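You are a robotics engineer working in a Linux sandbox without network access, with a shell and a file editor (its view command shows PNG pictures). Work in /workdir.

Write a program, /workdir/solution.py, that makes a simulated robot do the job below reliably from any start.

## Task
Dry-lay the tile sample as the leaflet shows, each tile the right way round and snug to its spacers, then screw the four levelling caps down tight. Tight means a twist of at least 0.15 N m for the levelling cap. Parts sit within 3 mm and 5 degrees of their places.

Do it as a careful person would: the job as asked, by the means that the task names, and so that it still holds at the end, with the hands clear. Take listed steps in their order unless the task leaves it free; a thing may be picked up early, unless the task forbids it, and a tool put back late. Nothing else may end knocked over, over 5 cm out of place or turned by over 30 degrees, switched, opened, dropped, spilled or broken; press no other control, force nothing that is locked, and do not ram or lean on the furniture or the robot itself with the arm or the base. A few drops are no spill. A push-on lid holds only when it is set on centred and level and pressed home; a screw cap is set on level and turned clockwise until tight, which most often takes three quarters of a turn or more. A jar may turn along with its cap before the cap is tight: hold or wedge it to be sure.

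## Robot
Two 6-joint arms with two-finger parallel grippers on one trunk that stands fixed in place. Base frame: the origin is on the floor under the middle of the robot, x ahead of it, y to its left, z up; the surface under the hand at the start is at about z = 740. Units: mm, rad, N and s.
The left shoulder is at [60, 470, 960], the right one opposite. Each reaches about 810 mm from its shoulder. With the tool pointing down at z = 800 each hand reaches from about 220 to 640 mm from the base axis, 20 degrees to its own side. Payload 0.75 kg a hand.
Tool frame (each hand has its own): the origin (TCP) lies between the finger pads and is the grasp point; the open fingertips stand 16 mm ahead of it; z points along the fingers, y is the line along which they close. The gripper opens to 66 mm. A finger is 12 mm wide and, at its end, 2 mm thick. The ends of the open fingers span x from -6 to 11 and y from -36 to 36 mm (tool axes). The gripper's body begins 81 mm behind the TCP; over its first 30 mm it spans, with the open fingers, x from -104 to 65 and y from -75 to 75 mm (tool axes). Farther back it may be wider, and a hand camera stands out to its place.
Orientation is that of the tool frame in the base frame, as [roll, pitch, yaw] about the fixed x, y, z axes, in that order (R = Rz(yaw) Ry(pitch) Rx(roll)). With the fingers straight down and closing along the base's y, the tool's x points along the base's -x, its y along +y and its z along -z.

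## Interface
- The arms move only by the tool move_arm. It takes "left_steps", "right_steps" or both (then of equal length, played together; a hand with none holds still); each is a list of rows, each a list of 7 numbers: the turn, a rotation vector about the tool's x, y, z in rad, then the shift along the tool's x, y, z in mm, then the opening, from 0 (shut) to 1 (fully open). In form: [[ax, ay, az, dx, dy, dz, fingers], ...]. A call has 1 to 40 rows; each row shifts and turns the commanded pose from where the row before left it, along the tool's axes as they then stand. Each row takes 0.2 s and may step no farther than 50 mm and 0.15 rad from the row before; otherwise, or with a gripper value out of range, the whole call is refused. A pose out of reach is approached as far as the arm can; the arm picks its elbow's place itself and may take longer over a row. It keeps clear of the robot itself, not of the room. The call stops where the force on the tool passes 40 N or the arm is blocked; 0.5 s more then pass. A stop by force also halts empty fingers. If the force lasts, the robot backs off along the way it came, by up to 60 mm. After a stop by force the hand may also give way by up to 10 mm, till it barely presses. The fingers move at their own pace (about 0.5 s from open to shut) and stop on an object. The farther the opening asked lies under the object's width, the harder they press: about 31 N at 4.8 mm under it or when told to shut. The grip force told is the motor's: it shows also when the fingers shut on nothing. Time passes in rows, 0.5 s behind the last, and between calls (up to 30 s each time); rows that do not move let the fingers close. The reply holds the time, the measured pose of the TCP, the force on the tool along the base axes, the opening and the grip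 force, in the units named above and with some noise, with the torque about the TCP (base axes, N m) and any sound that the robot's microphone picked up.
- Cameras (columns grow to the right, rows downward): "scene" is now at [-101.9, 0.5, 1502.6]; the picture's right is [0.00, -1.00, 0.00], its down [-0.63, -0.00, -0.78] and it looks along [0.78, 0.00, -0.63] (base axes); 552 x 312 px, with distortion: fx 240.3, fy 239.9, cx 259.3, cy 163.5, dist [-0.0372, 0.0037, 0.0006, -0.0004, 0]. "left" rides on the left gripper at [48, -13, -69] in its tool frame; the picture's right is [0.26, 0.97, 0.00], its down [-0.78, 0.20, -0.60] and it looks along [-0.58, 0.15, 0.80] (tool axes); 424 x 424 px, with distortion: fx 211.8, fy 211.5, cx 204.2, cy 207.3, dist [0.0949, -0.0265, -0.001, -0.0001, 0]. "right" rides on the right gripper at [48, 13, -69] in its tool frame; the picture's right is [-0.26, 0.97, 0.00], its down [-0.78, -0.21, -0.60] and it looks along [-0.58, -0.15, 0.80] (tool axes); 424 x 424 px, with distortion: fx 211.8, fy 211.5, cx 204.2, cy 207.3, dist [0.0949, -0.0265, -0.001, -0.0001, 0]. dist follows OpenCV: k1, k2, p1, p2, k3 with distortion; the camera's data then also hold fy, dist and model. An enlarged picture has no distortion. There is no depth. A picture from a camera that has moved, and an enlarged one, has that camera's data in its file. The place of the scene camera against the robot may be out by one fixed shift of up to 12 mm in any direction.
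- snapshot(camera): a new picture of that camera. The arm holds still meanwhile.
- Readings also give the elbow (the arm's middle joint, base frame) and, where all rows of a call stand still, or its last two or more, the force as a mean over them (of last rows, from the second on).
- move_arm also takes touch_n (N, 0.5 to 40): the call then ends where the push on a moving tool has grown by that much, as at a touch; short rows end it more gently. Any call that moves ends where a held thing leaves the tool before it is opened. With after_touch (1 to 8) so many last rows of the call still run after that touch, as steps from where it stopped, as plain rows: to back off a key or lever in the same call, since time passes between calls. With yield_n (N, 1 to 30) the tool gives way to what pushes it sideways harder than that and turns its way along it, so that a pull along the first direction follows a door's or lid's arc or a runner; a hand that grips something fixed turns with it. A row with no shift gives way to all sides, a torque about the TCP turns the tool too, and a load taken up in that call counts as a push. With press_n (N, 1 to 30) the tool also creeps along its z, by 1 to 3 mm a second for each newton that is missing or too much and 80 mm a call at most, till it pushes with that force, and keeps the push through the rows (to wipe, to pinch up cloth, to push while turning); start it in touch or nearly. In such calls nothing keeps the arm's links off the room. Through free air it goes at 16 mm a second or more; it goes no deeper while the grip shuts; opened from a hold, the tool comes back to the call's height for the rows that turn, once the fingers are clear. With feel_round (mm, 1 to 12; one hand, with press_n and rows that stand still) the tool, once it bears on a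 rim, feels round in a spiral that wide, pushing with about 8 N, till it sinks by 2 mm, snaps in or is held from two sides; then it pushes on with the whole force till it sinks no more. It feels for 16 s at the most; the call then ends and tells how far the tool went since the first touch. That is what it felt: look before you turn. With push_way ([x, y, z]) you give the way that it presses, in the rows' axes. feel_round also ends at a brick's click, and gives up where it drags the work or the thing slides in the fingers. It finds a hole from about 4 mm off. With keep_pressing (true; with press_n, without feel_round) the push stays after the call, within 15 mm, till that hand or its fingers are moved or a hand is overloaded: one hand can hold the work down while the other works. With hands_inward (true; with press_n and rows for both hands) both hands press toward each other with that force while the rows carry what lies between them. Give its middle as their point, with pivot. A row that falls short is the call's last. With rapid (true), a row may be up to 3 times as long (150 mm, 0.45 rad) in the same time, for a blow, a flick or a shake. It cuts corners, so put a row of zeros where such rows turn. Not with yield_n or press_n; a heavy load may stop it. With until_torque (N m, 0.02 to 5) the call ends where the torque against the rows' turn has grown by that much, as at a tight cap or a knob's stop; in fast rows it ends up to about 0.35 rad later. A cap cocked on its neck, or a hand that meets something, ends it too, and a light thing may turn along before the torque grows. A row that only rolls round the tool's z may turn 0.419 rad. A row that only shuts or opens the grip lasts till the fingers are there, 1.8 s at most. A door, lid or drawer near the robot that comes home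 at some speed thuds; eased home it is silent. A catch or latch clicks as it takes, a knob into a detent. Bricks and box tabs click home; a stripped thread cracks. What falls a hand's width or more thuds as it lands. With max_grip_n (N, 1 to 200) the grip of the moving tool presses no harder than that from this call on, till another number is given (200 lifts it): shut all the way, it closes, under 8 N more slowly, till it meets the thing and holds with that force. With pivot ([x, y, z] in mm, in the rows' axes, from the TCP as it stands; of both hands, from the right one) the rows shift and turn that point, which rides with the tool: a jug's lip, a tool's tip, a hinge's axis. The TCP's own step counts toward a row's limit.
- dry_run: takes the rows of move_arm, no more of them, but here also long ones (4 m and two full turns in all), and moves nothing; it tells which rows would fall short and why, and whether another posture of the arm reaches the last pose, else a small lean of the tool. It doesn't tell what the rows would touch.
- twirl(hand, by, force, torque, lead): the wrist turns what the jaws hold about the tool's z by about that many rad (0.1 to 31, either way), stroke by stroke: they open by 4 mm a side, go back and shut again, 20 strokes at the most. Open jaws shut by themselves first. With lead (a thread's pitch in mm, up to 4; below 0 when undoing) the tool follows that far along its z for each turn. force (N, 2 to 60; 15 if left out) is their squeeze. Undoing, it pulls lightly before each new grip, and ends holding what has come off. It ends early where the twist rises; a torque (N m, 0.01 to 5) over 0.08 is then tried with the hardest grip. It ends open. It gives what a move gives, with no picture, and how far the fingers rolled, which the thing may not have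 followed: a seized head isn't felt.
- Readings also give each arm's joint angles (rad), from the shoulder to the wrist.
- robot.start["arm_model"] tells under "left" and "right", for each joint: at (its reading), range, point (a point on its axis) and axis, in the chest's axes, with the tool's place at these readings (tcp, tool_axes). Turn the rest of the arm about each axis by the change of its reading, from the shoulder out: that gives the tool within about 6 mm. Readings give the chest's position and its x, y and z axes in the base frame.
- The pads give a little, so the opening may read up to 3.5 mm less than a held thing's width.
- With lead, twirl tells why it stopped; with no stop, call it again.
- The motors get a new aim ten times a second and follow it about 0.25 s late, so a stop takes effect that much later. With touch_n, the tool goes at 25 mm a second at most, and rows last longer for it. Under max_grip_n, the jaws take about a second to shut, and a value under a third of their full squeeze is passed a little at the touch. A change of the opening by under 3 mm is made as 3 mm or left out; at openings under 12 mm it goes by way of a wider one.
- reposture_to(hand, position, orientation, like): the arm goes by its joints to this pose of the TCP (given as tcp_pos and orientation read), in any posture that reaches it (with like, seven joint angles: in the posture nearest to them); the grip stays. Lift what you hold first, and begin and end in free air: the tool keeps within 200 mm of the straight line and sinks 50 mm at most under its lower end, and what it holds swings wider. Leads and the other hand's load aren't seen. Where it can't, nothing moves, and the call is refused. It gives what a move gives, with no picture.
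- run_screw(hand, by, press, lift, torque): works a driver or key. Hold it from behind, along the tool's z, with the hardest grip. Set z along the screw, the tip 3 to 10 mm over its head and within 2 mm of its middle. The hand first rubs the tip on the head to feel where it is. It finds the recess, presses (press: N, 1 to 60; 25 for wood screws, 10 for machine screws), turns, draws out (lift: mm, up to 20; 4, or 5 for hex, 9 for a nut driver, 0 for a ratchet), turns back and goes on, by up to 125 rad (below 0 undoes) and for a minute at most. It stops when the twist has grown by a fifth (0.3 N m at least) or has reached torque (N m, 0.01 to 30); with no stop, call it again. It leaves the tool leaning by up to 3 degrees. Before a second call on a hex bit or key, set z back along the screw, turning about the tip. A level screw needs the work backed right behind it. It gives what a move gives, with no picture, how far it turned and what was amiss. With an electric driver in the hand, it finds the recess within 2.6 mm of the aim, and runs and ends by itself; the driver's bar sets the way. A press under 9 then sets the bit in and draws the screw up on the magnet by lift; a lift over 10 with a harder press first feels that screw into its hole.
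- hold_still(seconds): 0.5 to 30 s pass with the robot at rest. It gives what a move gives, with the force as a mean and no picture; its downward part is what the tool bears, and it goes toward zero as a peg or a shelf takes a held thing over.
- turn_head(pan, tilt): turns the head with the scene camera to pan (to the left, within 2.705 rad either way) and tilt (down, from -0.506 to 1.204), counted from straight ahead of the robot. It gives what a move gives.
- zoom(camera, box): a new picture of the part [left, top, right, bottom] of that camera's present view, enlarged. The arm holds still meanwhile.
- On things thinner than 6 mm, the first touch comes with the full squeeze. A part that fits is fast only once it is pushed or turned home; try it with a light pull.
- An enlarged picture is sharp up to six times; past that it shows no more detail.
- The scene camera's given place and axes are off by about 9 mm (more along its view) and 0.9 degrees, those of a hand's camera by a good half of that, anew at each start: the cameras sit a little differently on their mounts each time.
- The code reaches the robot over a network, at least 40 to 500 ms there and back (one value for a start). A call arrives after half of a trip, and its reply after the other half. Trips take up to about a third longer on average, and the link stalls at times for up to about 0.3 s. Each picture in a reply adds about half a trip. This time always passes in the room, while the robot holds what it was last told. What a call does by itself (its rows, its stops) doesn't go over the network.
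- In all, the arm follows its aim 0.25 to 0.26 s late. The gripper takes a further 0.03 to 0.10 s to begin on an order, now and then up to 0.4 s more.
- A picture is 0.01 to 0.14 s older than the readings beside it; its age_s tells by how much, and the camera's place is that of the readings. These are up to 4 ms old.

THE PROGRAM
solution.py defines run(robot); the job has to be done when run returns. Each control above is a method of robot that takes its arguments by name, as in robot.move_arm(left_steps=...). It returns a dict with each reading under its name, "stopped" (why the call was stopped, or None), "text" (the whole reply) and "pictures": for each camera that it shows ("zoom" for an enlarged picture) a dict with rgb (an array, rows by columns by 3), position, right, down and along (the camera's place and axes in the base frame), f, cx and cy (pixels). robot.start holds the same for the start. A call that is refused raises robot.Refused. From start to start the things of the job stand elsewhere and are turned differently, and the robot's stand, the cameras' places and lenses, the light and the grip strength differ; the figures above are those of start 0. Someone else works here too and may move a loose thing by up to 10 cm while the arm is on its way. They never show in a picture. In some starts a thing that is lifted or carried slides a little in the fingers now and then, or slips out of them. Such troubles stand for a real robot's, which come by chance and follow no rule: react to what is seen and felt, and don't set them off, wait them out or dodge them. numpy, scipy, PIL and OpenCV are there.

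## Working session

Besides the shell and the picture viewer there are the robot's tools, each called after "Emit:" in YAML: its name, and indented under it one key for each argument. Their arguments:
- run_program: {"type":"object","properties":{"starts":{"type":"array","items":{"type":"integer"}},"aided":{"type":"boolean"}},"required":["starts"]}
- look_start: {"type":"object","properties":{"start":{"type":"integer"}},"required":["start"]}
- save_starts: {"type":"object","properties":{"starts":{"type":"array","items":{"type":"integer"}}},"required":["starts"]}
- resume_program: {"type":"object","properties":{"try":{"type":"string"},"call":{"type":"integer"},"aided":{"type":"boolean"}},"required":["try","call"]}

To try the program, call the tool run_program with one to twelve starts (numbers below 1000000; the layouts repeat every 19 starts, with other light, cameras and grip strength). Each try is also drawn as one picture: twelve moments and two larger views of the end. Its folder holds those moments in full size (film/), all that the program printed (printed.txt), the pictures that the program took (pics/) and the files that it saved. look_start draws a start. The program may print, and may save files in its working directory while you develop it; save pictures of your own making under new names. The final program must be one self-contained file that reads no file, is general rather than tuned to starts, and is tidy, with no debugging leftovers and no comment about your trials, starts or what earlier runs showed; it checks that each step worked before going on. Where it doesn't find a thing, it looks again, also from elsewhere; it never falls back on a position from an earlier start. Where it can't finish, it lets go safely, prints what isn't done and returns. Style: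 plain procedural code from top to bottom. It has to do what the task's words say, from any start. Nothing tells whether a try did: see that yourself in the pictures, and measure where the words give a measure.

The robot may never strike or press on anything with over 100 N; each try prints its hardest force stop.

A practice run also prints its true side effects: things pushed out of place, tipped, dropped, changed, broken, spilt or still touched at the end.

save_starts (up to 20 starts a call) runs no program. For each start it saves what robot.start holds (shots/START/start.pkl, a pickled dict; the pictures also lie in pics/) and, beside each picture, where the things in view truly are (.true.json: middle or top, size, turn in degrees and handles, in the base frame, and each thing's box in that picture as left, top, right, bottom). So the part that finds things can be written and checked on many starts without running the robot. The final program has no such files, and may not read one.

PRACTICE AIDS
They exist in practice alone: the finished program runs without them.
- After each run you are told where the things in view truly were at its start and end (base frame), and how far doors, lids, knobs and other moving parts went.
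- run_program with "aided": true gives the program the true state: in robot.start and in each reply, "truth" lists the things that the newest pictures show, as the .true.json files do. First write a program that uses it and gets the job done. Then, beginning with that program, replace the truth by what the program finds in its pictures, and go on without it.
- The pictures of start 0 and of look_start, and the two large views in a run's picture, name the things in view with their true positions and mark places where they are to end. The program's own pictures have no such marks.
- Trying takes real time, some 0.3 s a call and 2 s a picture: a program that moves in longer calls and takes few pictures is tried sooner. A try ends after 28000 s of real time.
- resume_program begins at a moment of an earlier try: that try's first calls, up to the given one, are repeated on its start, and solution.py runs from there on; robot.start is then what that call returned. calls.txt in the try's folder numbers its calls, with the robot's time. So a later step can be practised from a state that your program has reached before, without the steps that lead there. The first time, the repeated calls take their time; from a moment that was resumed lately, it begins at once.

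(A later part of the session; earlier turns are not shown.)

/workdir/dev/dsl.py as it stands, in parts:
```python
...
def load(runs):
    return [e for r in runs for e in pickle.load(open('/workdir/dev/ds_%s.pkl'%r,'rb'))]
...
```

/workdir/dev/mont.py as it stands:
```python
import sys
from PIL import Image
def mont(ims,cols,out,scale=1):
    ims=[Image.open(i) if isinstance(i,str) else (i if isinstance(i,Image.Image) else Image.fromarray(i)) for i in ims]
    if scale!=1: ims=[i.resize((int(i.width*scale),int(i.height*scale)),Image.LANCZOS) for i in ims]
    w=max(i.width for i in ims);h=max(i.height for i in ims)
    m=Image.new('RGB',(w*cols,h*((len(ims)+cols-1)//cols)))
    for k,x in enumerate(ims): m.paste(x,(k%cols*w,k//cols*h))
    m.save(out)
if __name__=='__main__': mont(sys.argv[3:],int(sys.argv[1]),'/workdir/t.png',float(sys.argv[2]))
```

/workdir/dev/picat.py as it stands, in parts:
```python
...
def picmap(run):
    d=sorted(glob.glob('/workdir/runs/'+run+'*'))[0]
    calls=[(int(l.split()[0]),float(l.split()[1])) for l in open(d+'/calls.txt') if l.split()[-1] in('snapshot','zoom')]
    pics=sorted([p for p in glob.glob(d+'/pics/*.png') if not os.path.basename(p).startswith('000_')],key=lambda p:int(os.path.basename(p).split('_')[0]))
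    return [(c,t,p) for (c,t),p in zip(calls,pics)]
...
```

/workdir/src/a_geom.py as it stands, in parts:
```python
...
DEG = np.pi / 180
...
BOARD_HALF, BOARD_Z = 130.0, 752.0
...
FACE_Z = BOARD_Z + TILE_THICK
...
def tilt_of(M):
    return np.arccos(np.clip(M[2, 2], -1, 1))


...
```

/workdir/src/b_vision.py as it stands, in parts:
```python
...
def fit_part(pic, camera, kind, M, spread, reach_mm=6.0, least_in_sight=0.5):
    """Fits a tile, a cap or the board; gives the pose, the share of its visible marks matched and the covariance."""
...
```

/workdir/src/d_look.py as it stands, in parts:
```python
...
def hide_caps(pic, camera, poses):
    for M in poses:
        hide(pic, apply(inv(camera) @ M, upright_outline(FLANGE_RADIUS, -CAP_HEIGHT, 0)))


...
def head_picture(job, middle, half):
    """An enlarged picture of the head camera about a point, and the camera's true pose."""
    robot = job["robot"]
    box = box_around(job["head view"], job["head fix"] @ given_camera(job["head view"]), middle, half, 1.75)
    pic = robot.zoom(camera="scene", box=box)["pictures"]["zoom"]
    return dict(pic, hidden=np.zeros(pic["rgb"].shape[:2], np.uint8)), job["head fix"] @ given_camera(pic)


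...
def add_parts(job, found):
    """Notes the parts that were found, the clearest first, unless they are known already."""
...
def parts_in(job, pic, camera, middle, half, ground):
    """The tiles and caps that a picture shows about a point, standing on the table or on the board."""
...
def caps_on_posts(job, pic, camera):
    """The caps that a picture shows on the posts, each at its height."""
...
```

```bash
cd /workdir && cat src/f_carry.py src/g_slide.py
```

```text
# ---------------------------------------------------------------- taking and leaving parts

def holds(arm, kind):
    """Whether the shut fingers stand as wide as the part."""
    return arm["opening"] == 0 and -3.5 < arm["width"] - 2 * (CAP_RADIUS if kind == "cap" else TILE_HALF) < 1.5


def work_with(job, arm):
    for other in job["arms"].values():
        if other is not arm:
            park(job, other)


def rise(arm, height):
    """Lifts the hand straight up, by at least about that much."""
    goal = shift(0, 0, height) @ true_pose(arm)
    go_to(arm, goal, 8, still=1)
    if miss_of(arm, goal)[2] > 4:
        settle(arm, goal, 8, 4, 4 * DEG, tries=3)


def take(job, arm, part, grip, start):
    """Looks at a part from above, takes it and lifts it."""
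    kind = part["kind"]
    work_with(job, arm)
    arm["opening"] = OPEN_TO_TAKE[kind]
    travel(job, arm, shift(0, 0, 45) @ start @ inv(grip), still=3)
    doubt, tilt = (10, 0.15) if part["askew"] else (5, 0.02)
    seen = look_at(job, arm, kind, start, doubt, tilt)
    if seen is None or norm(seen[:2, 3] - start[:2, 3]) > 1.8 * doubt or abs(offset_of(start, seen)[2]) > 8 * DEG:
        raise Trouble("the %s is no longer where it was seen" % kind)
    part["pose"] = seen if tilt_of(seen) > 4 * DEG else levelled(seen)
    G = part["pose"] @ inv(grip)
    above = part["pose"] @ shift(0, 0, height_of(kind) + 2) @ inv(grip)
    go_to(arm, above, 8)
    settle(arm, above, 1.2, 3.0, 1.2 * DEG)
    go_to(arm, G, 5)
    if abs(miss_of(arm, G)[2]) > 6:
        raise Trouble("the fingers did not get down beside the %s" % kind)
    settle(arm, G, 1.5, 1.2, 1.2 * DEG, tries=4)
    set_fingers(arm, 0, 4)
    if not holds(arm, kind):
        raise Trouble("the fingers missed the %s" % kind)
    part["in_tool"] = inv(true_pose(arm)) @ part["pose"]
    part["in_tool"][1, 3] = 0
    part["from"] = shift(0, 0, TILE_HALF * np.sin(tilt_of(part["pose"]))) @ levelled(part["pose"])
    part["grip"], part["place"], arm["held"] = grip, None, part
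    rise(arm, 18)


def check_hold(arm, pic, camera):
    """Measures how the held part sits in the fingers now."""
    part = arm["held"]
    seen = measure(pic, camera, part["kind"], true_pose(arm) @ part["in_tool"], 4, 0.06)
    if not holds(arm, part["kind"]):
        raise Trouble("the %s slipped out of the fingers" % part["kind"])
    if seen is not None:
        part["in_tool"] = inv(true_pose(arm)) @ seen
    return seen is not None


def let_go(job, arm, pose_left):
    """Opens the fingers a little and lifts them off the part."""
    part = arm["held"]
    set_fingers(arm, OPEN_TO_LEAVE[part["kind"]], 2)
    part["pose"], arm["held"] = pose_left, None
    rise(arm, height_of(part["kind"]) + 10)


def put_down(job, arm, grip, goal):
    """Sets the held part down at a pose on the board or the table."""
    part = arm["held"]
    kind, ground = part["kind"], goal[2, 3] - height_of(part["kind"])
    G = goal @ inv(grip)
    balls = np.vstack([moved_balls(G, hand_balls(arm["hand"], FULL_OPEN)), moved_balls(goal, part_balls(kind))])
    lift = shift(0, 0, max(14, rise_needed(balls, around(job, part, goal), 7, 6)))
    travel(job, arm, lift @ G, still=3)
    pic, camera = hand_picture(arm, (true_pose(arm) @ part["in_tool"])[:3, 3] - (0, 0, 14) if kind == "cap" else None, 45)
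    check_hold(arm, pic, camera)
    held = levelled(G @ part["in_tool"])
    G = goal @ inv(flat(*held[:3, 3], yaw_of(goal)) if kind == "cap" else held) @ G
    G[2, 3] += max(-2.0, ground + 0.5 - apply(G, [LOW_TIP, HIGH_TIP])[:, 2].min())
    settle(arm, lift @ G, 1.2, 3.0, 0.7 * DEG)
    if follow(arm, straight(true_pose(arm), G, 4), 2) or miss_of(arm, G)[2] < -6:
        raise Trouble("the %s did not get down" % kind)
    settle(arm, G, 3.0, 2.6, 1.5 * DEG, tries=2)
    let_go(job, arm, flat(*(true_pose(arm) @ part["in_tool"])[:2, 3], goal[2, 3], yaw_of(goal)))


# ---------------------------------------------------------------- sliding a tile home

PRESS_N, DRAG_N, FRICTION_RADIUS = 16.0, 6.4, 25.0
STEEPEST, LONGEST_STROKE = 1.25, 13.0
SPACER_TIP_X = 10.0 - TILE_HALF
ENTRY_TILT = 2.5 * DEG


def exert(arm, G, wrench, still=1):
    """Commands a true pose in which the fingertips exert a wrench; pressing down eases the joints' friction."""
    q = joints_to_read(arm, G)
    torques = jacobian(arm["hand"], q, LOW_TIP).T @ wrench
    if send(arm, [aim_for(arm, q + lead(arm, q, 0.72 * arm["way"]) + torques / STIFFNESS)], still):
        raise Trouble("the %s arm was stopped: %s" % (arm["hand"], arm["reply"]["stopped"]))


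def set_ways(arm, G, onward):
    """Notes which way each joint has to turn from pose G onward."""
    dq = joints_to_read(arm, onward) - joints_to_read(arm, G)
    arm["way"] = np.where(abs(dq) > 0.04 * DEG, np.sign(dq), arm["way"])


def rocking_torque(arm):
    """The torque about the heading by which the tile pushes harder on one fingertip than on the other, in N mm."""
    M, force, torque = true_pose(arm), arm["reply"][arm["hand"] + "_force"], arm["reply"][arm["hand"] + "_ft_torque"]
    return (1000 * np.array(torque) - np.cross(M[:3, :3] @ LOW_TIP, force)) @ rot_z(heading_of(M))[:, 0]


def stroke_towards(arm, start, goal, outward):
    """The next stroke from a point towards a goal.

    To and from its shoulder the arm is stiff. Across that it is too soft to steer, so that way it goes in a zigzag,
    outward first.
    """
    axes = rot_z(bearing(arm["hand"], start))[:2, :2]
    stiff, soft = (goal - start) @ axes
    if abs(soft) > STEEPEST * abs(stiff):
        way = np.copysign(1, outward @ axes[:, 0] if abs(soft) > 4 * abs(stiff) and outward.any() else stiff)
        soft = np.copysign(abs(soft) + STEEPEST * stiff * way, soft) / 2
        stiff = way * abs(soft) / STEEPEST
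    length = np.hypot(stiff, soft)
    return axes @ (stiff, soft) * np.clip(length, 3 if outward.any() else 5.5, LONGEST_STROKE) / length


def drag(arm, hold, goal, outward):
    """Drags the pressed tile towards a pose in one quick stroke; under a slow one the fingertips might slip."""
    M = true_pose(arm)
    now = M @ hold["grip"]
    to_tool = inv(now) @ tool_at(apply(M, LOW_TIP), leaning(heading_of(M), hold["lean"]), LOW_TIP)
    radial, tangential = rot_z(bearing(arm["hand"], now[:3, 3]))[:2, :2].T
    stroke = stroke_towards(arm, now[:2, 3], goal[:2, 3], outward)
    most = 0.6 * DEG * norm(stroke)
    turn = np.clip(1.2 * wrap(yaw_of(goal) - yaw_of(now)), -most, most)
    friction = np.r_[stroke, FRICTION_RADIUS * turn]
    friction *= hold["friction"] / norm(friction)
    torque = hold["rock"] * rot_z(heading_of(M))[:, 0] + FRICTION_RADIUS * friction[2] * UP
    hold["wrench"] = np.r_[friction[:2], -PRESS_N, torque]
    target = flat(*(now[:2, 3] + stroke + hold["lag"] * radial), hold["z"], yaw_of(now) + turn) @ to_tool
    set_ways(arm, M, target)
    exert(arm, target, hold["wrench"])
    went = (true_pose(arm) @ hold["grip"] - now)[:2, 3]
    behind = (went @ radial) / (stroke @ radial) * abs(stroke @ tangential) - went @ tangential * np.sign(stroke @ tangential)
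    hold["lag"] = np.clip(hold["lag"] + 0.4 * (stroke - went) @ radial, -3, 3)
    hold["friction"] = np.clip(hold["friction"] + 0.1 * behind, 5, 8)
    hold["rock"] = np.clip(hold["rock"] + 0.3 * rocking_torque(arm), -500, 500)
    note("     flick %.1f at %.0f went %.1f %.1f turn %.1f lag %.1f fr %.1f rock %.0f" % (norm(stroke), np.arctan2(stroke @ tangential, stroke @ radial) / DEG, went @ stroke / norm(stroke), (stroke[0] * went[1] - stroke[1] * went[0]) / norm(stroke), turn / DEG, hold["lag"], hold["friction"], hold["rock"]))  #DEV


def snugness(offset):
    """Under 1 where a tile is as snug as it should be."""
    return max(norm(offset[:2]) / 1.2, abs(offset[2]) / (1.6 * DEG))


def edge_goal(offset):
    """Where to drag an edge tile next. It gets between its two spacer tips a little turned, one front corner first."""
    x, y, yaw = offset
    side = -np.sign(yaw) if abs(yaw) > DEG else np.sign(y) or 1
    first, second = apply(flat(x, y, 0, yaw), [(-TILE_HALF, way * side * TILE_HALF, 0) for way in (-1, 1)])
    depth, gap = SPACER_TIP_X - first[0], side * first[1] + TILE_HALF
    staging = np.array([15, side * 3.5, -side * ENTRY_TILT])
    if SPACER_TIP_X - second[0] > 1.5 or (depth > 0 and abs(gap) < 1.3):
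        if abs(yaw) > 4.5 * DEG:
            return np.array([x + 11, 0.3 * y, 0.3 * yaw])
        if depth > 8.5 and abs(yaw) > 2 * DEG:
            return np.array([7.0, 0, -0.3 * yaw])
        return np.array([x - 4.5 if abs(yaw) > 2 * DEG and x < 11 else -2.5, 0, -0.3 * yaw])
    if depth > -1.5 and 0 < gap < 20 and abs(yaw) < 6 * DEG:
        return np.array([x - 1.5 - max(0.0, -depth), y - side * (gap + 1), -side * ENTRY_TILT])
    if depth > -2.5:
        return np.array([x + depth + 6, y, yaw + np.clip(staging[2] - yaw, -2 * DEG, 2 * DEG)])
    if gap > 56 or gap < -25:
        return np.array([max(17 + TILE_HALF * np.sin(abs(yaw)), min(x, 24)), np.sign(y) * (45 if gap > 0 else 15), yaw])
    if abs(yaw) > 4.5 * DEG and abs(y) < 18:
        return staging + ((14, 0, 0) if x < 22 else 0)
    if not -0.5 < gap < 9 or depth < -9:
        return staging + (TILE_HALF * np.sin(abs(yaw)), 0, 0)
    return np.array([x + depth - 3, y - side * (gap - 2), -side * ENTRY_TILT])


def corner_goal(offset):
    """Where to drag a corner tile next. It has to come in clear of its neighbours, and square."""
    x, y, yaw = offset
    clear = 3 + TILE_HALF * abs(np.sin(yaw))
    if min(x, y) < clear - 4 and max(x, y) > 8:
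        return np.array([max(x + 1, clear + 2), max(y + 1, clear + 2), 0])
    if max(x, y) > 16:
        return np.array([clear + 3, clear + 3, 0])
    if abs(yaw) > 1.4 * DEG:
        return np.array([x + 7, y + 7, 0]) if max(x, y) < 7 else np.array([2, 2, 0])
    left = np.maximum([x, y], 0.05)
    return np.r_[np.minimum([x, y], 0) - 2.5 * left / norm(left) - 0.6, 0]


def next_goal(kind, offset, farthest):
    step = (edge_goal if kind == "edge" else corner_goal)(offset) - offset
    return offset + step * min(1, farthest / norm(step[:2]))


def lies_aside(kind, offset):
    return kind == "edge" and abs(offset[1]) > 15


def path_ahead(kind, offset):
    """The offsets that a tile is to pass under one press: till it is in front of its place, or from there till it is in."""
    path, aside = [offset], lies_aside(kind, offset)
    while len(path) < 24 and (lies_aside(kind, path[-1] * 1.3) if aside else norm(path[-1][:2]) > 9):
        path.append(next_goal(kind, path[-1], 6))
    return path if aside else path + [path[-1] * (0.7, 0, 0.7), np.array([-2.0, -2.0 * (kind == "corner"), 0])]


def slide_home(job, tile):
    """Presses two fingertips on a tile that lies by its place and slides it in, looking after each stretch."""
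    kind, home = tile["kind"], place_of(job, tile["kind"], tile["place"])
    path = path_ahead(kind, offset_of(home, tile["pose"]))
    arm, opening, grip = plan_press(job, tile, [home @ flat(x, y, 0, yaw) for x, y, yaw in path])
    prisms = obstacles(job, tile, FACE_Z)
    work_with(job, arm)
    arm["opening"] = opening
    travel(job, arm, shift(0, 0, 14) @ tile["pose"] @ inv(grip), still=3)
    pic, camera = tile_picture(job, arm)
    seen = measure(pic, camera, kind, board_in(job, arm, pic, camera, tile) @ tile["pose"], 5)
    if seen is None or norm(seen[:2, 3] - tile["pose"][:2, 3]) > 7 or abs(offset_of(tile["pose"], seen)[2]) > 6 * DEG:
        raise Trouble("the tile does not lie as expected")
    tile["pose"] = levelled(seen)
    G = tile["pose"] @ inv(grip)
    settle(arm, shift(0, 0, 8) @ G, 1.5, 4.0, 1.0 * DEG, tries=4)
    follow(arm, straight(true_pose(arm), G, 3), 1)
    hold = {"lag": 0.8, "friction": DRAG_N, "rock": 0.0, "z": seen[2, 3], "lean": np.arccos(-G[2, 2]), "wrench": np.array([0, 0, -PRESS_N, 0, 0, 0])}
    exert(arm, true_pose(arm), hold["wrench"])
    for _ in range(20):
        pic, camera = tile_picture(job, arm)
        seen = measure(pic, camera, kind, tile["pose"], 4)
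        if seen is None:
            break
        tile["pose"] = flat(*seen[:2, 3], hold["z"], yaw_of(seen))
        place = board_in(job, arm, pic, camera, tile) @ home
        offset = offset_of(place, seen)
        hold["grip"] = inv(true_pose(arm)) @ tile["pose"]
        margin = rim_margin(hold["grip"], opening)
        for farthest in (LONGEST_STROKE, 10, 7, 4):
            x, y, yaw = next_goal(kind, offset, farthest)
            goal = flat(*apply(place, (x, y, 0))[:2], hold["z"], yaw_of(place) + yaw)
            G = goal @ inv(hold["grip"])
            room = clearance(moved_balls(G, hand_balls(arm["hand"], opening)), prisms) if can_reach(arm, G) else -np.inf
            if room > 1:
                break
        note("  slide", kind, tile["place"], offset * [1, 1, 57.3], "slip", difference(grip, hold["grip"])[[0, 1, 5]] * [1, 1, 57.3], "rim %.0f room %.0f" % (margin, room), "t %.0f" % arm["reply"]["clock"], np.array([x, y, yaw * 57.3]) if snugness(offset) >= 0.7 else "snug")  #DEV
        if snugness(offset) < 0.7 or margin < 2.5 or room <= 1:
            break
        if opening < 40 and lies_aside(kind, path[0]) and not lies_aside(kind, offset):
            break
        homing = min(x, y) < 0 if kind == "corner" else x < min(6.5, offset[0] - 3)
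        drag(arm, hold, goal, place[:2, :2] @ (1, kind == "corner") * (not homing))
        tile["pose"] = levelled(true_pose(arm) @ hold["grip"])
    G = true_pose(arm)
    for share in (0.5, 0.0):
        exert(arm, G, share * hold["wrench"] * (0.6, 0.6, 1, 0, 0, 0), 0)
    rise(arm, 14)
```

```bash
cd /workdir && cat src/h_cap.py src/z_main.py; cat dev/x6.py dev/devhead.py dev/dsl.py dev/r1.py
```

```text
# ---------------------------------------------------------------- putting a cap on and screwing it down

TIGHT_NM, SEAT_PUSH = 0.36, np.array([0, 0, -3.0, 0, 0, 0])
# A cap that touches the post slides away from the arm, so the search begins a little short of it.
SEARCH = [(-0.9, 0)] * 3 + [(-0.9, 0) + r * rot_z(a * DEG)[:2, 0] for r in (1.2, 2.2) for a in (0, 180, 60, 240, 120, 300)]


def mouth_of(arm):
    """Where the middle of the held cap's foot is."""
    return apply(true_pose(arm) @ arm["held"]["in_tool"], (0, 0, -CAP_HEIGHT))


def cap_over(arm, foot, gap, turn=0.0):
    """The tool pose that holds the cap's foot at a height over a pose."""
    return foot @ flat(0, 0, gap + CAP_HEIGHT, turn) @ inv(arm["held"]["in_tool"])


def creep_down(arm, foot):
    """Brings the held cap down to just over the post in small steps, so that no joint has to turn back at the end."""
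    mouth = apply(arm["held"]["in_tool"], (0, 0, -CAP_HEIGHT))
    for _ in range(3):
        settle(arm, cap_over(arm, foot, POST_TOP + 9), 0.7, 1.5, DEG, mouth, tries=3)
        for _ in range(10):
            gap = mouth_of(arm)[2] - foot[2, 3]
            if gap < POST_TOP + 2.8:
                break
            settle(arm, cap_over(arm, foot, gap - 1.6), 0.45, 0.7, DEG, mouth, tries=1)
        if norm(mouth_of(arm)[:2] - foot[:2, 3]) < 0.8:
            break


def put_on_post(job, arm, grip, goal):
    """Lowers the held cap over a post till it rests on the thread, starts it there and lets go."""
    travel(job, arm, shift(0, 0, POST_TOP + 9) @ goal @ inv(grip), still=3)
    for aside in SEARCH:
        check_hold(arm, *hand_picture(arm, mouth_of(arm) + UP * CAP_HEIGHT / 2, 45))
        post = levelled(board_in(job, arm, *tile_picture(job, arm)) @ goal @ shift(0, 0, -CAP_HEIGHT))
        if not can_reach(arm, cap_over(arm, post, THREAD_START)):
            raise Trouble("the cap has turned too far in the fingers")
        creep_down(arm, post @ shift(*aside, 0))
        note("  post over", apply(inv(post), mouth_of(arm)), np.array(aside))  #DEV
        sink(arm, mouth_of(arm)[2] - post[2, 3] - POST_TOP + 7)
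        note("  post gap", apply(inv(post), mouth_of(arm)))  #DEV
        if mouth_of(arm)[2] - post[2, 3] < POST_TOP - 2.8:
            follow(arm, [cap_over(arm, post, gap) for gap in np.arange(POST_TOP - 8, THREAD_START - 3, -2)], 2, SEAT_PUSH)
            note("  post gap", apply(inv(post), mouth_of(arm)))  #DEV
            if mouth_of(arm)[2] - post[2, 3] < THREAD_START + 5:
                turns = [turn for turn in np.arange(-5, -31, -5) * DEG if can_reach(arm, cap_over(arm, post, THREAD_START, turn))]
                follow(arm, [cap_over(arm, post, THREAD_START - 2, turn) for turn in turns], 1, SEAT_PUSH)
                return let_go(job, arm, shift(0, 0, THREAD_START) @ goal)
        go_to(arm, cap_over(arm, post, POST_TOP + 9), 5, still=3)
    raise Trouble("the cap did not go on to its post")


def twist_of(arm):
    """The torque with which the cap holds against a clockwise turn."""
    return arm["reply"][arm["hand"] + "_ft_torque"][2]


def screw_down(job, cap):
    """Turns a cap that sits on its post clockwise, stroke by stroke, till it is tight on two grips in a row."""
    gap = max(0.0, cap_gap(cap["pose"]))
    _, arm, grip, _ = cap_endings(job, cap["place"], cap)[0]
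    _, first, last = stroke_for(job, arm, cap, place_of(job, "cap", cap["place"])[:3, 3], grip)
    note("screw", cap["place"], arm["hand"], "gap %.1f stroke %.0f" % (gap, (first - last) / DEG), "lean %.0f" % (np.arccos(-grip[2, 2]) / DEG))  #DEV
    work_with(job, arm)
    arm["opening"] = OPEN_TO_LEAVE["cap"]
    start = flat(*cap["pose"][:3, 3], (first + last) / 2)
    travel(job, arm, shift(0, 0, 26) @ start @ inv(grip), still=3)
    seat = (board_in(job, arm, *tile_picture(job, arm)) @ place_of(job, "cap", cap["place"]))[:3, 3]
    to_go, turned, stops = gap / THREAD_PITCH * 2 * np.pi, 0.0, 0

    def tool_for(heading):
        return flat(*seat + (0, 0, max(0.0, gap - turned / (2 * np.pi) * THREAD_PITCH)), heading) @ inv(grip)

    heading = yaw_of(start)
    go_to(arm, tool_for(heading), 6)
    while stops < 2 and turned < to_go + 2 * np.pi:
        back = np.linspace(heading, first, 2 + int((first - heading) / (8 * DEG)))[1:]
        follow(arm, [tool_for(h) for h in back], 1)
        settle(arm, tool_for(first), 2.2, 1.8, 2 * DEG, tries=3)
        set_fingers(arm, 0, 1)
        if not holds(arm, "cap"):
            raise Trouble("the fingers did not get hold of the cap")
        heading, twist = first, 0.0
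        if turned + first - last < to_go - 150 * DEG:
            follow(arm, [tool_for(h) for h in np.linspace(first, last, 2 + int((first - last) / (8 * DEG)))[1:]], 1, SEAT_PUSH)
            heading, twist = last, twist_of(arm)
        while heading > last + 1.5 * DEG and twist < TIGHT_NM:
            heading -= (5 if twist < 0.17 else 2) * DEG
            follow(arm, [tool_for(heading)], 1, SEAT_PUSH)
            twist = twist_of(arm)
            if TRACE: note("      %.0f %.2f" % ((first - heading) / DEG, twist))  #DEV
        turned += first - heading
        stops = stops + 1 if twist >= TIGHT_NM and (stops == 0 or first - heading < 20 * DEG) else int(twist >= TIGHT_NM)
        note("  stroke %.0f turned %.0f twist %.2f width %.1f" % ((first - heading) / DEG, turned / DEG, twist, arm["width"]), miss_of(arm, tool_for(heading))[:3])  #DEV
        set_fingers(arm, OPEN_TO_LEAVE["cap"], 1)
    rise(arm, CAP_HEIGHT)
    if stops < 2:
        raise Trouble("the cap did not get tight")
    job["tight"].add(cap["place"])


# ---------------------------------------------------------------- the job

PLACE_NAMES = {"edge": "laying the %s edge tile", "corner": "laying the %s corner tile", "cap": "tightening the %s cap"}
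SIDES = ("far left", "near left", "near right", "far right"), ("far", "left", "near", "right")
ATTEMPTS, ROUNDS, LOOSEST = 12, 90, 1.9


def places(job):
    """All places in the leaflet's order; of each kind the far ones first."""
    return [(kind, k) for kind in KINDS
            for k in sorted(range(4), key=lambda k: -round((place_of(job, kind, k)[0, 3] - job["board"][0, 3]) / 25))]


def is_done(job, kind, k):
    """Whether the last survey shows a place done; a tile that has passed once is judged more leniently."""
    part = part_at(job, kind, k)
    if part is None:
        return False
    if kind == "cap":
        return k in job["tight"] and cap_gap(part["pose"]) < 1.5
    slack = LOOSEST if (kind, k) in job["passed"] else min(LOOSEST, 0.85 + 0.15 * job["attempts"][kind, k])
    return snugness(offset_of(place_of(job, kind, k), part["pose"])) < slack


def tidy(job, part):
    """Lays a part that has fallen askew flat on the table."""
    arm, grip, start, goal = plan_tidying(job, part)
    take(job, arm, part, grip, start)
    put_down(job, arm, grip, goal)


def work_on(job, kind, k):
    part = part_at(job, kind, k)
    if part is None:
        part, arm, grip, start, goal, arrives = plan_move(job, kind, k)
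        take(job, arm, part, grip, start)
        (put_on_post if arrives and kind == "cap" else put_down)(job, arm, grip, goal)
        if not arrives:
            return
        part["place"] = k
        save_job(job, "down_%s%d_%d" % (kind, k, job["attempts"][kind, k]))  #DEV
    (screw_down if kind == "cap" else slide_home)(job, part)


def free_hands(job):
    """After a mishap: puts back what is still held, opens the fingers and lifts them."""
    for arm in job["arms"].values():
        part = arm["held"]
        set_fingers(arm, arm["opening"], 2)
        if part is not None and holds(arm, part["kind"]):
            with contextlib.suppress(Trouble):
                rise(arm, 15)
                put_down(job, arm, part["grip"], part["from"])
        arm["held"] = None
        set_fingers(arm, max(arm["opening"], arm["width"] + 8))
        if true_pose(arm)[2, 3] < FACE_Z + 100:
            with contextlib.suppress(Trouble):
                rise(arm, 35)


def set_up(job):
    for arm in job["arms"].values():
        follow(arm, swing(arm["hand"], arm["read"], parking(arm["hand"])))
    find_board(job)
    survey(job)
    for arm in job["arms"].values():
        calibrate(job, arm)
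        park(job, arm)


def lay_sample(job):
    """Looks at the table and works on the first place that is not done; no step is begun before the last is done."""
    for _ in range(ROUNDS):
        try:
            survey(job)
            save_job(job, "cycle%d" % sum(job["attempts"].values()))  #DEV
            job["passed"] = {place for place in places(job) if is_done(job, *place)}
            askew = [part for part in job["parts"] if part["askew"]]
            if askew and job["attempts"]["tidying"] < ATTEMPTS:
                job["attempts"]["tidying"] += 1
                note("WORK ('tidy', 0)")  #DEV
                tidy(job, max(askew, key=lambda part: part["pose"][2, 3]))
                continue
            undone = [place for place in places(job) if place not in job["passed"]]
            place = next((place for place in undone if place[0] == undone[0][0] and job["attempts"][place] < ATTEMPTS), None)
            if place is None:
                return
            job["attempts"][place] += 1
            note("WORK", place, job["attempts"][place])  #DEV
            work_on(job, *place)
        except Trouble as trouble:
            print("Trying anew: %s." % trouble)
            free_hands(job)


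def run(robot):
    job = {"robot": robot, "arms": {hand: new_arm(robot, hand) for hand in SIDE}, "parts": [],
           "attempts": collections.Counter(), "passed": set(), "tight": set()}
    try:
        set_up(job)
        lay_sample(job)
    except (Trouble, robot.Refused) as trouble:
        print("Giving up: %s." % trouble)
        free_hands(job)
    undone = [PLACE_NAMES[kind] % SIDES[kind == "edge"][k] for kind in KINDS for k in range(4) if (kind, k) not in job["passed"]]
    print("Not done: %s." % ", ".join(undone) if undone else "All eight tiles are laid and all four caps are tight.")
    note("passed", dict(job["attempts"]))  #DEV
# deliberate drops in mid travel, to practise the recovery
_send, _travel = send, travel
DROP = {"on": False, "n": 0, "rng": None}
def travel(job, arm, goal, still=2):
    DROP["on"] = arm["held"] is not None and not arm["held"]["askew"] and DROP["rng"].random() < 0.6
    return _travel(job, arm, goal, still)
def send(arm, aims, still=0):
    if DROP["on"] and len(aims) > 8:
        DROP["on"] = False
        i = int(len(aims) * DROP["rng"].uniform(0.25, 0.85))
        last, rows = arm["aim"], []
        w = arm["width"] + 9
        for k, aim in enumerate(aims[max(0, i - 36):i + 3] if False else aims[:i + 3]):
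            step = difference(last, aim); n = int(np.ceil(max(norm(step[:3]) / 48, norm(step[3:]) / 0.145, 1e-3)))
            for j in range(n): rows.append([float(v) for v in (*(step[3:] / n), *(nudge(step * j / n)[:3, :3].T @ step[:3] / n), min(1, w / FULL_OPEN) * (k >= i))])
            last = aim
        for k in range(0, len(rows), 40): take_reply(arm, arm["robot"].move_arm(**{arm["hand"] + "_steps": rows[k:k + 40]}))
        arm["aim"], arm["opening"] = last, min(w, FULL_OPEN)
        print("DROPPED", arm["held"]["kind"], apply(true_pose(arm), TIP))
        raise Trouble("dropped on purpose")
    return _send(arm, aims, still)
_survey = survey
def survey(job):
    _survey(job)
    if missing(job) or any(p["askew"] for p in job["parts"]):
        save_job(job, "odd%d" % DROP["n"]); DROP["n"] += 1
        r = job["robot"].snapshot(camera="scene")
        for t in r.get("truth", []):
            m = t["centre"]
            if t["name"] != "leaflet" and (t["tilt"] > 1 or m[2] not in (748, 760, 754, 782)): print("TRUTH", t["name"], m, t["tilt"])
        DROP["miss"] = DROP.get("miss", 0) + 1
        if DROP["miss"] > 3: raise job["robot"].Refused("stuck")
    else: DROP["miss"] = 0
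ATTEMPTS, ROUNDS = 30, 45
_run = run
def run(robot):
    DROP["rng"] = np.random.default_rng(int(robot.start["left_tcp_pos"][2] * 10))
    try:
        _run(robot)
    except Exception:
        import traceback; print(traceback.format_exc())
    finally:
        print("\n" * 3000)

import pickle, os, time
np.set_printoptions(precision=2, suppress=True, linewidth=220)
def note(*a): print(*a)
LOG = []
def save_job(job, name):
    d = {k: v for k, v in job.items() if k not in ("robot", "arms")}
    d["arms"] = {h: {k: v for k, v in a.items() if k != "robot"} for h, a in job["arms"].items()}
    pickle.dump(d, open(name + ".pkl", "wb"))
    pickle.dump(LOG, open("log.pkl", "wb"))
    print("saved", name, "at clock", max(a["reply"]["clock"] for a in job["arms"].values()))
def load_job(robot, path):
    job = pickle.load(open(path, "rb")); job["robot"] = robot
    for a in job["arms"].values(): a["robot"] = robot
    return job
_take_reply = take_reply
def take_reply(arm, reply):
    LOG.append((arm["hand"], arm["aim"].copy(), {k: v for k, v in reply.items() if k not in ("pictures", "truth")}))
    return _take_reply(arm, reply)
def state(arm, tag=""):
    r = arm["reply"]; h = arm["hand"]; M = true_pose(arm)
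    print(tag, "t", r["clock"], "tip", apply(M, TIP), "F", np.array(r[h + "_force"]), "T", np.array(r[h + "_ft_torque"]), "w", r[h + "_grip_width"], r[h + "_finger_force"])
TRACE, INFO = False, {}
import sys,glob,pickle,json
from PIL import Image
exec("".join(open(f).read() for f in sorted(glob.glob('/workdir/src/[a-h]_*.py'))))
np.set_printoptions(precision=2, suppress=True, linewidth=220)
NOTES=[]
def note(*a): NOTES.append(a)
TRACE=False
def full(p):
    p=dict(p); p['rgb']=np.array(Image.open(p['file']).convert('RGB')); h,w=p['rgb'].shape[:2]
    p['hidden']=np.unpackbits(p['hidden'])[:h*w].reshape(h,w); return p
def load(runs):
    return [e for r in runs for e in pickle.load(open('/workdir/dev/ds_%s.pkl'%r,'rb'))]
def draw(pic,camera,M,E,hit=None,s=2):
    im=cv2.resize(pic['rgb'],None,fx=s,fy=s,interpolation=cv2.INTER_CUBIC)
    P=apply(inv(camera)@M,E[:,:3]); uv=project(pic,P); vis=in_sight(pic,P,uv)
    for i,(u,v) in enumerate(uv.clip(-1e4,1e4)):
        c=(0,255,0) if hit is not None and hit[i] else (255,0,255) if vis[i] else (90,90,255)
        cv2.circle(im,(int(round((u+.5)*s-.5)),int(round((v+.5)*s-.5))),2,c,-1)
    return im
TRACE, STOP_AT = True, None
ATTEMPTS = 3
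def run(robot):
    job = load_job(robot, "/workdir/runs/025_start0/cycle13.pkl")
    job.update(attempts=collections.Counter())
    try:
        lay_sample(job)
    finally:
        print("\n" * 3000)
```

```bash
cd /workdir && cp -r src src_v6 && ls runs/043_start12 | head -30 && python3 dev/mont.py 2 1.0 runs/043_start12/pics/1437_zoom.png runs/043_start12/pics/1446_zoom.png; tail -c 200000 runs/043_start12/printed.txt | grep -v "  askew" | grep -n "TRUTH\|DROPPED\|Trying\|ASKEW" | cut -c1-170 | tail -20
```

```text
calls.txt
cycle0.pkl
cycle1.pkl
cycle10.pkl
cycle11.pkl
cycle12.pkl
cycle13.pkl
cycle14.pkl
cycle15.pkl
cycle16.pkl
cycle17.pkl
cycle18.pkl
cycle19.pkl
cycle2.pkl
cycle20.pkl
cycle21.pkl
cycle22.pkl
cycle23.pkl
cycle24.pkl
cycle25.pkl
cycle26.pkl
cycle27.pkl
cycle28.pkl
cycle29.pkl
cycle3.pkl
cycle30.pkl
cycle31.pkl
cycle32.pkl
cycle33.pkl
cycle34.pkl
958:Trying anew: the cap is no longer where it was seen.
972:Trying anew: the cap is no longer where it was seen.
986:Trying anew: the cap is no longer where it was seen.
1000:Trying anew: the cap is no longer where it was seen.
1014:Trying anew: the cap is no longer where it was seen.
1028:Trying anew: the cap is no longer where it was seen.
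1036:survey EEEEKKKKCCCC min share 0.96 ASKEW cap [562.  80. 789.] 14 e0(0.2 -0.6 -0.2) e1(-0.1 -0.4 0.3) e2(-0.5 0.3 -0.1) e3(-0.2 0.6 -0.1) c0(0.4 -0.5 0.0) c1(0.1 -0.4
1043:Trying anew: the cap is no longer where it was seen.
1051:survey EEEEKKKKCCCC min share 0.96 ASKEW cap [562.  80. 789.] 14 e0(0.2 -0.6 -0.1) e1(-0.1 -0.4 0.3) e2(-0.5 0.3 -0.1) e3(-0.2 0.6 -0.1) c0(0.4 -0.5 0.0) c1(0.1 -0.4
1058:Trying anew: the cap is no longer where it was seen.
1072:Trying anew: the cap is no longer where it was seen.
1086:Trying anew: the cap is no longer where it was seen.
1100:Trying anew: the cap is no longer where it was seen.
1108:survey EEEEKKKKCCCC min share 0.96 ASKEW cap [563.  80. 788.] 14 e0(0.2 -0.6 -0.1) e1(-0.1 -0.4 0.4) e2(-0.5 0.3 -0.1) e3(-0.2 0.6 -0.1) c0(0.4 -0.5 0.0) c1(0.1 -0.4
1115:Trying anew: the cap is no longer where it was seen.
1123:survey EEEEKKKKCCCC min share 0.96 ASKEW cap [563.  80. 787.] 14 e0(0.2 -0.6 -0.1) e1(-0.1 -0.4 0.3) e2(-0.5 0.3 -0.1) e3(-0.2 0.6 -0.1) c0(0.4 -0.5 0.0) c1(0.1 -0.4
1130:Trying anew: the cap is no longer where it was seen.
1138:survey EEEEKKKKCCCC min share 0.96 ASKEW cap [562.  80. 789.] 14 e0(0.2 -0.6 -0.1) e1(-0.1 -0.4 0.3) e2(-0.5 0.3 -0.1) e3(-0.2 0.6 -0.1) c0(0.4 -0.5 0.0) c1(0.1 -0.4
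1145:Trying anew: the cap is no longer where it was seen.
1159:Trying anew: the cap is no longer where it was seen.
```

View /workdir/t.png

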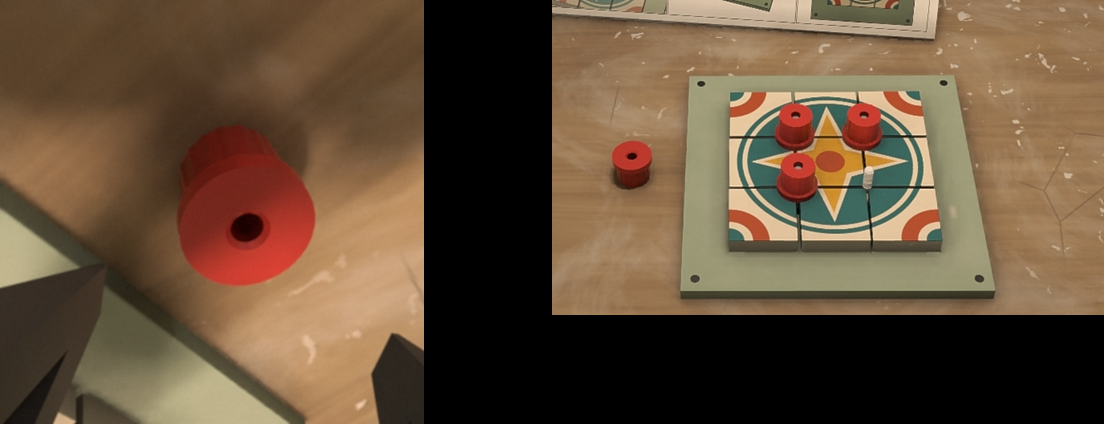

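```bash
cd /workdir && cat dev/picat.py; grep -n "zoom\|hold_still" runs/043_start11/calls.txt | sed -n 1,14p | cut -c1-150; ls runs/043_start11/pics | head -8; cat runs/043_start11/pics/$(ls runs/043_start11/pics | grep zoom.json | head -1); ls runs/043_start11/*.pkl runs/043_start7/*.pkl | grep -c cycle; ls runs | tail -30 | tr '\n' ' '; df -h /workdir | tail -1
```

```text
import sys,glob,os,re
def picmap(run):
    d=sorted(glob.glob('/workdir/runs/'+run+'*'))[0]
    calls=[(int(l.split()[0]),float(l.split()[1])) for l in open(d+'/calls.txt') if l.split()[-1] in('snapshot','zoom')]
    pics=sorted([p for p in glob.glob(d+'/pics/*.png') if not os.path.basename(p).startswith('000_')],key=lambda p:int(os.path.basename(p).split('_')[0]))
    return [(c,t,p) for (c,t),p in zip(calls,pics)]
if __name__=='__main__':
    m=picmap(sys.argv[1])
    for a in sys.argv[2:]:
        if a.startswith('t'): print(min(m,key=lambda x:abs(x[1]-float(a[1:])))[2])
        else: print(min(m,key=lambda x:abs(x[0]-int(a)))[2])
4:4 10.0 s hold_still
6:6 10.3 s zoom
7:7 10.7 s zoom
8:8 11.9 s hold_still
9:9 12.0 s zoom
10:10 12.8 s zoom
11:11 14.3 s zoom
52:52 129.6 s hold_still
53:53 129.8 s zoom
54:54 130.5 s zoom
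55:55 132.2 s zoom
93:93 195.0 s hold_still
94:94 195.1 s zoom
95:95 195.9 s zoom
000_left.json
000_left.png
000_right.json
000_right.png
000_scene.json
000_scene.png
006_scene.json
006_scene.png
{"position": [-110.4, -0.1, 1488.1], "right": [-0.0009, -1.0, 0.0], "down": [-0.7314, 0.0007, -0.6819], "along": [0.6819, -0.0006, -0.7314], "f": 633.8, "cx": 277.8, "cy": 127.9, "age_s": 0.04}29
036_start10 036_start13 036_start5 037_start10 037_start5 038_start10 038_start5 039_start10 039_start19 039_start20 039_start21 039_start22 039_start23 039_start24 039_start25 039_start26 039_start27 039_start29 039_start5 040_start10 040_start13 040_start5 041_start10 041_start5 042_start10 042_start13 042_start5 043_start11 043_start12 043_start7 /dev/vda        252G  4.5G   77G   6% /
```

```bash
cd /workdir && cat > dev/hs.py <<'E'
# helper: the head pictures of each survey of a run
exec(open('/workdir/dev/dsl.py').read())
import os,re
sys.path.insert(0,'/workdir/dev')
from picat import picmap
def loadpic(p):
    d=json.load(open(p[:-4]+'.json')); d['rgb']=np.array(Image.open(p).convert('RGB')); d['hidden']=np.zeros(d['rgb'].shape[:2],np.uint8); return d
def surveys(run):
    d=sorted(glob.glob('/workdir/runs/'+run))[0]
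    calls=[l.split() for l in open(d+'/calls.txt')]
    pm={c:p for c,t,p in picmap(run)}
    out=[]
    for i,c in enumerate(calls):
        if c[-1]=='hold_still' and i+1<len(calls) and calls[i+1][-1]=='zoom':
            ps=[];j=i+1
            while j<len(calls) and calls[j][-1]=='zoom': ps.append(pm[int(calls[j][0])]); j+=1
            out.append(ps)
    return d,out
class Fake:
    def __init__(s,ps): s.ps=list(ps)
    def hold_still(s,**k): pass
    def zoom(s,**k):
        if not s.ps: raise StopIteration
        return {"pictures":{"zoom":loadpic(s.ps.pop(0))}}
def getjob(d,ps):
    job=pickle.load(open(d+'/cycle0.pkl','rb')); job['robot']=Fake(ps); job['arms']={}; return job
E
cat > dev/f1.py <<'E'
exec(open('/workdir/dev/hs.py').read())
for run in sys.argv[1:]:
    d,S=surveys(run); R=[]
    for n,ps in enumerate(S):
        job=getjob(d,ps); centre=job['board'][:3,3]
        pic,camera=head_picture(job,centre,140)
        seen,share,_=fit_part(pic,camera,"centre",job["board"],(2,2,2,.005,.005,.005),4)
        camera=job['board']@inv(seen)@camera
        job['parts']=caps_on_posts(job,pic,camera); hide_caps(pic,camera,[c['pose'] for c in job['parts']])
        add_parts(job,parts_in(job,pic,camera,centre,(140,140),BOARD_Z))
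        for p in job['parts']:
            if p['kind']!='cap':
                M,sh,cov=fit_part(pic,camera,p['kind'],p['pose'],(15,15,15,.2,.2,.2),3)
                R.append((M[2,3]-FACE_Z,tilt_of(M)/DEG,sh-p['share']))
                if abs(R[-1][0])>6 or R[-1][1]>4: print(run,n,p['kind'],p['pose'][:2,3],'share %.2f'%p['share'],np.array(R[-1]),np.sqrt(cov[2,2]).round(1))
    R=np.array(R); print(run,len(R),'dz med',np.median(R[:,0]).round(1),'p5,95',np.percentile(R[:,0],[5,95]),'tilt',np.percentile(R[:,1],[50,95]))
E
(python3 dev/f1.py 043_start11 > /tmp/a.txt 2>&1 &  python3 dev/f1.py 035_start18 042_start10 > /tmp/b.txt 2>&1; wait); head -30 /tmp/a.txt; tail -1 /tmp/a.txt; echo; head -30 /tmp/b.txt
```

```text
043_start11 8 edge [491.73  78.49] share 0.99 [6.02 3.49 0.01] 8.6
043_start11 9 edge [491.61  77.54] share 0.99 [6.14 3.51 0.01] 8.6
043_start11 14 dz med -0.0 p5,95 [-0.32  6.06] tilt [0.04 3.52]
043_start11 14 dz med -0.0 p5,95 [-0.32  6.06] tilt [0.04 3.52]

035_start18 76 dz med -0.7 p5,95 [-2.09  1.94] tilt [0.25 0.75]
042_start10 41 dz med -0.8 p5,95 [-1.4  0.6] tilt [0.21 0.79]
```

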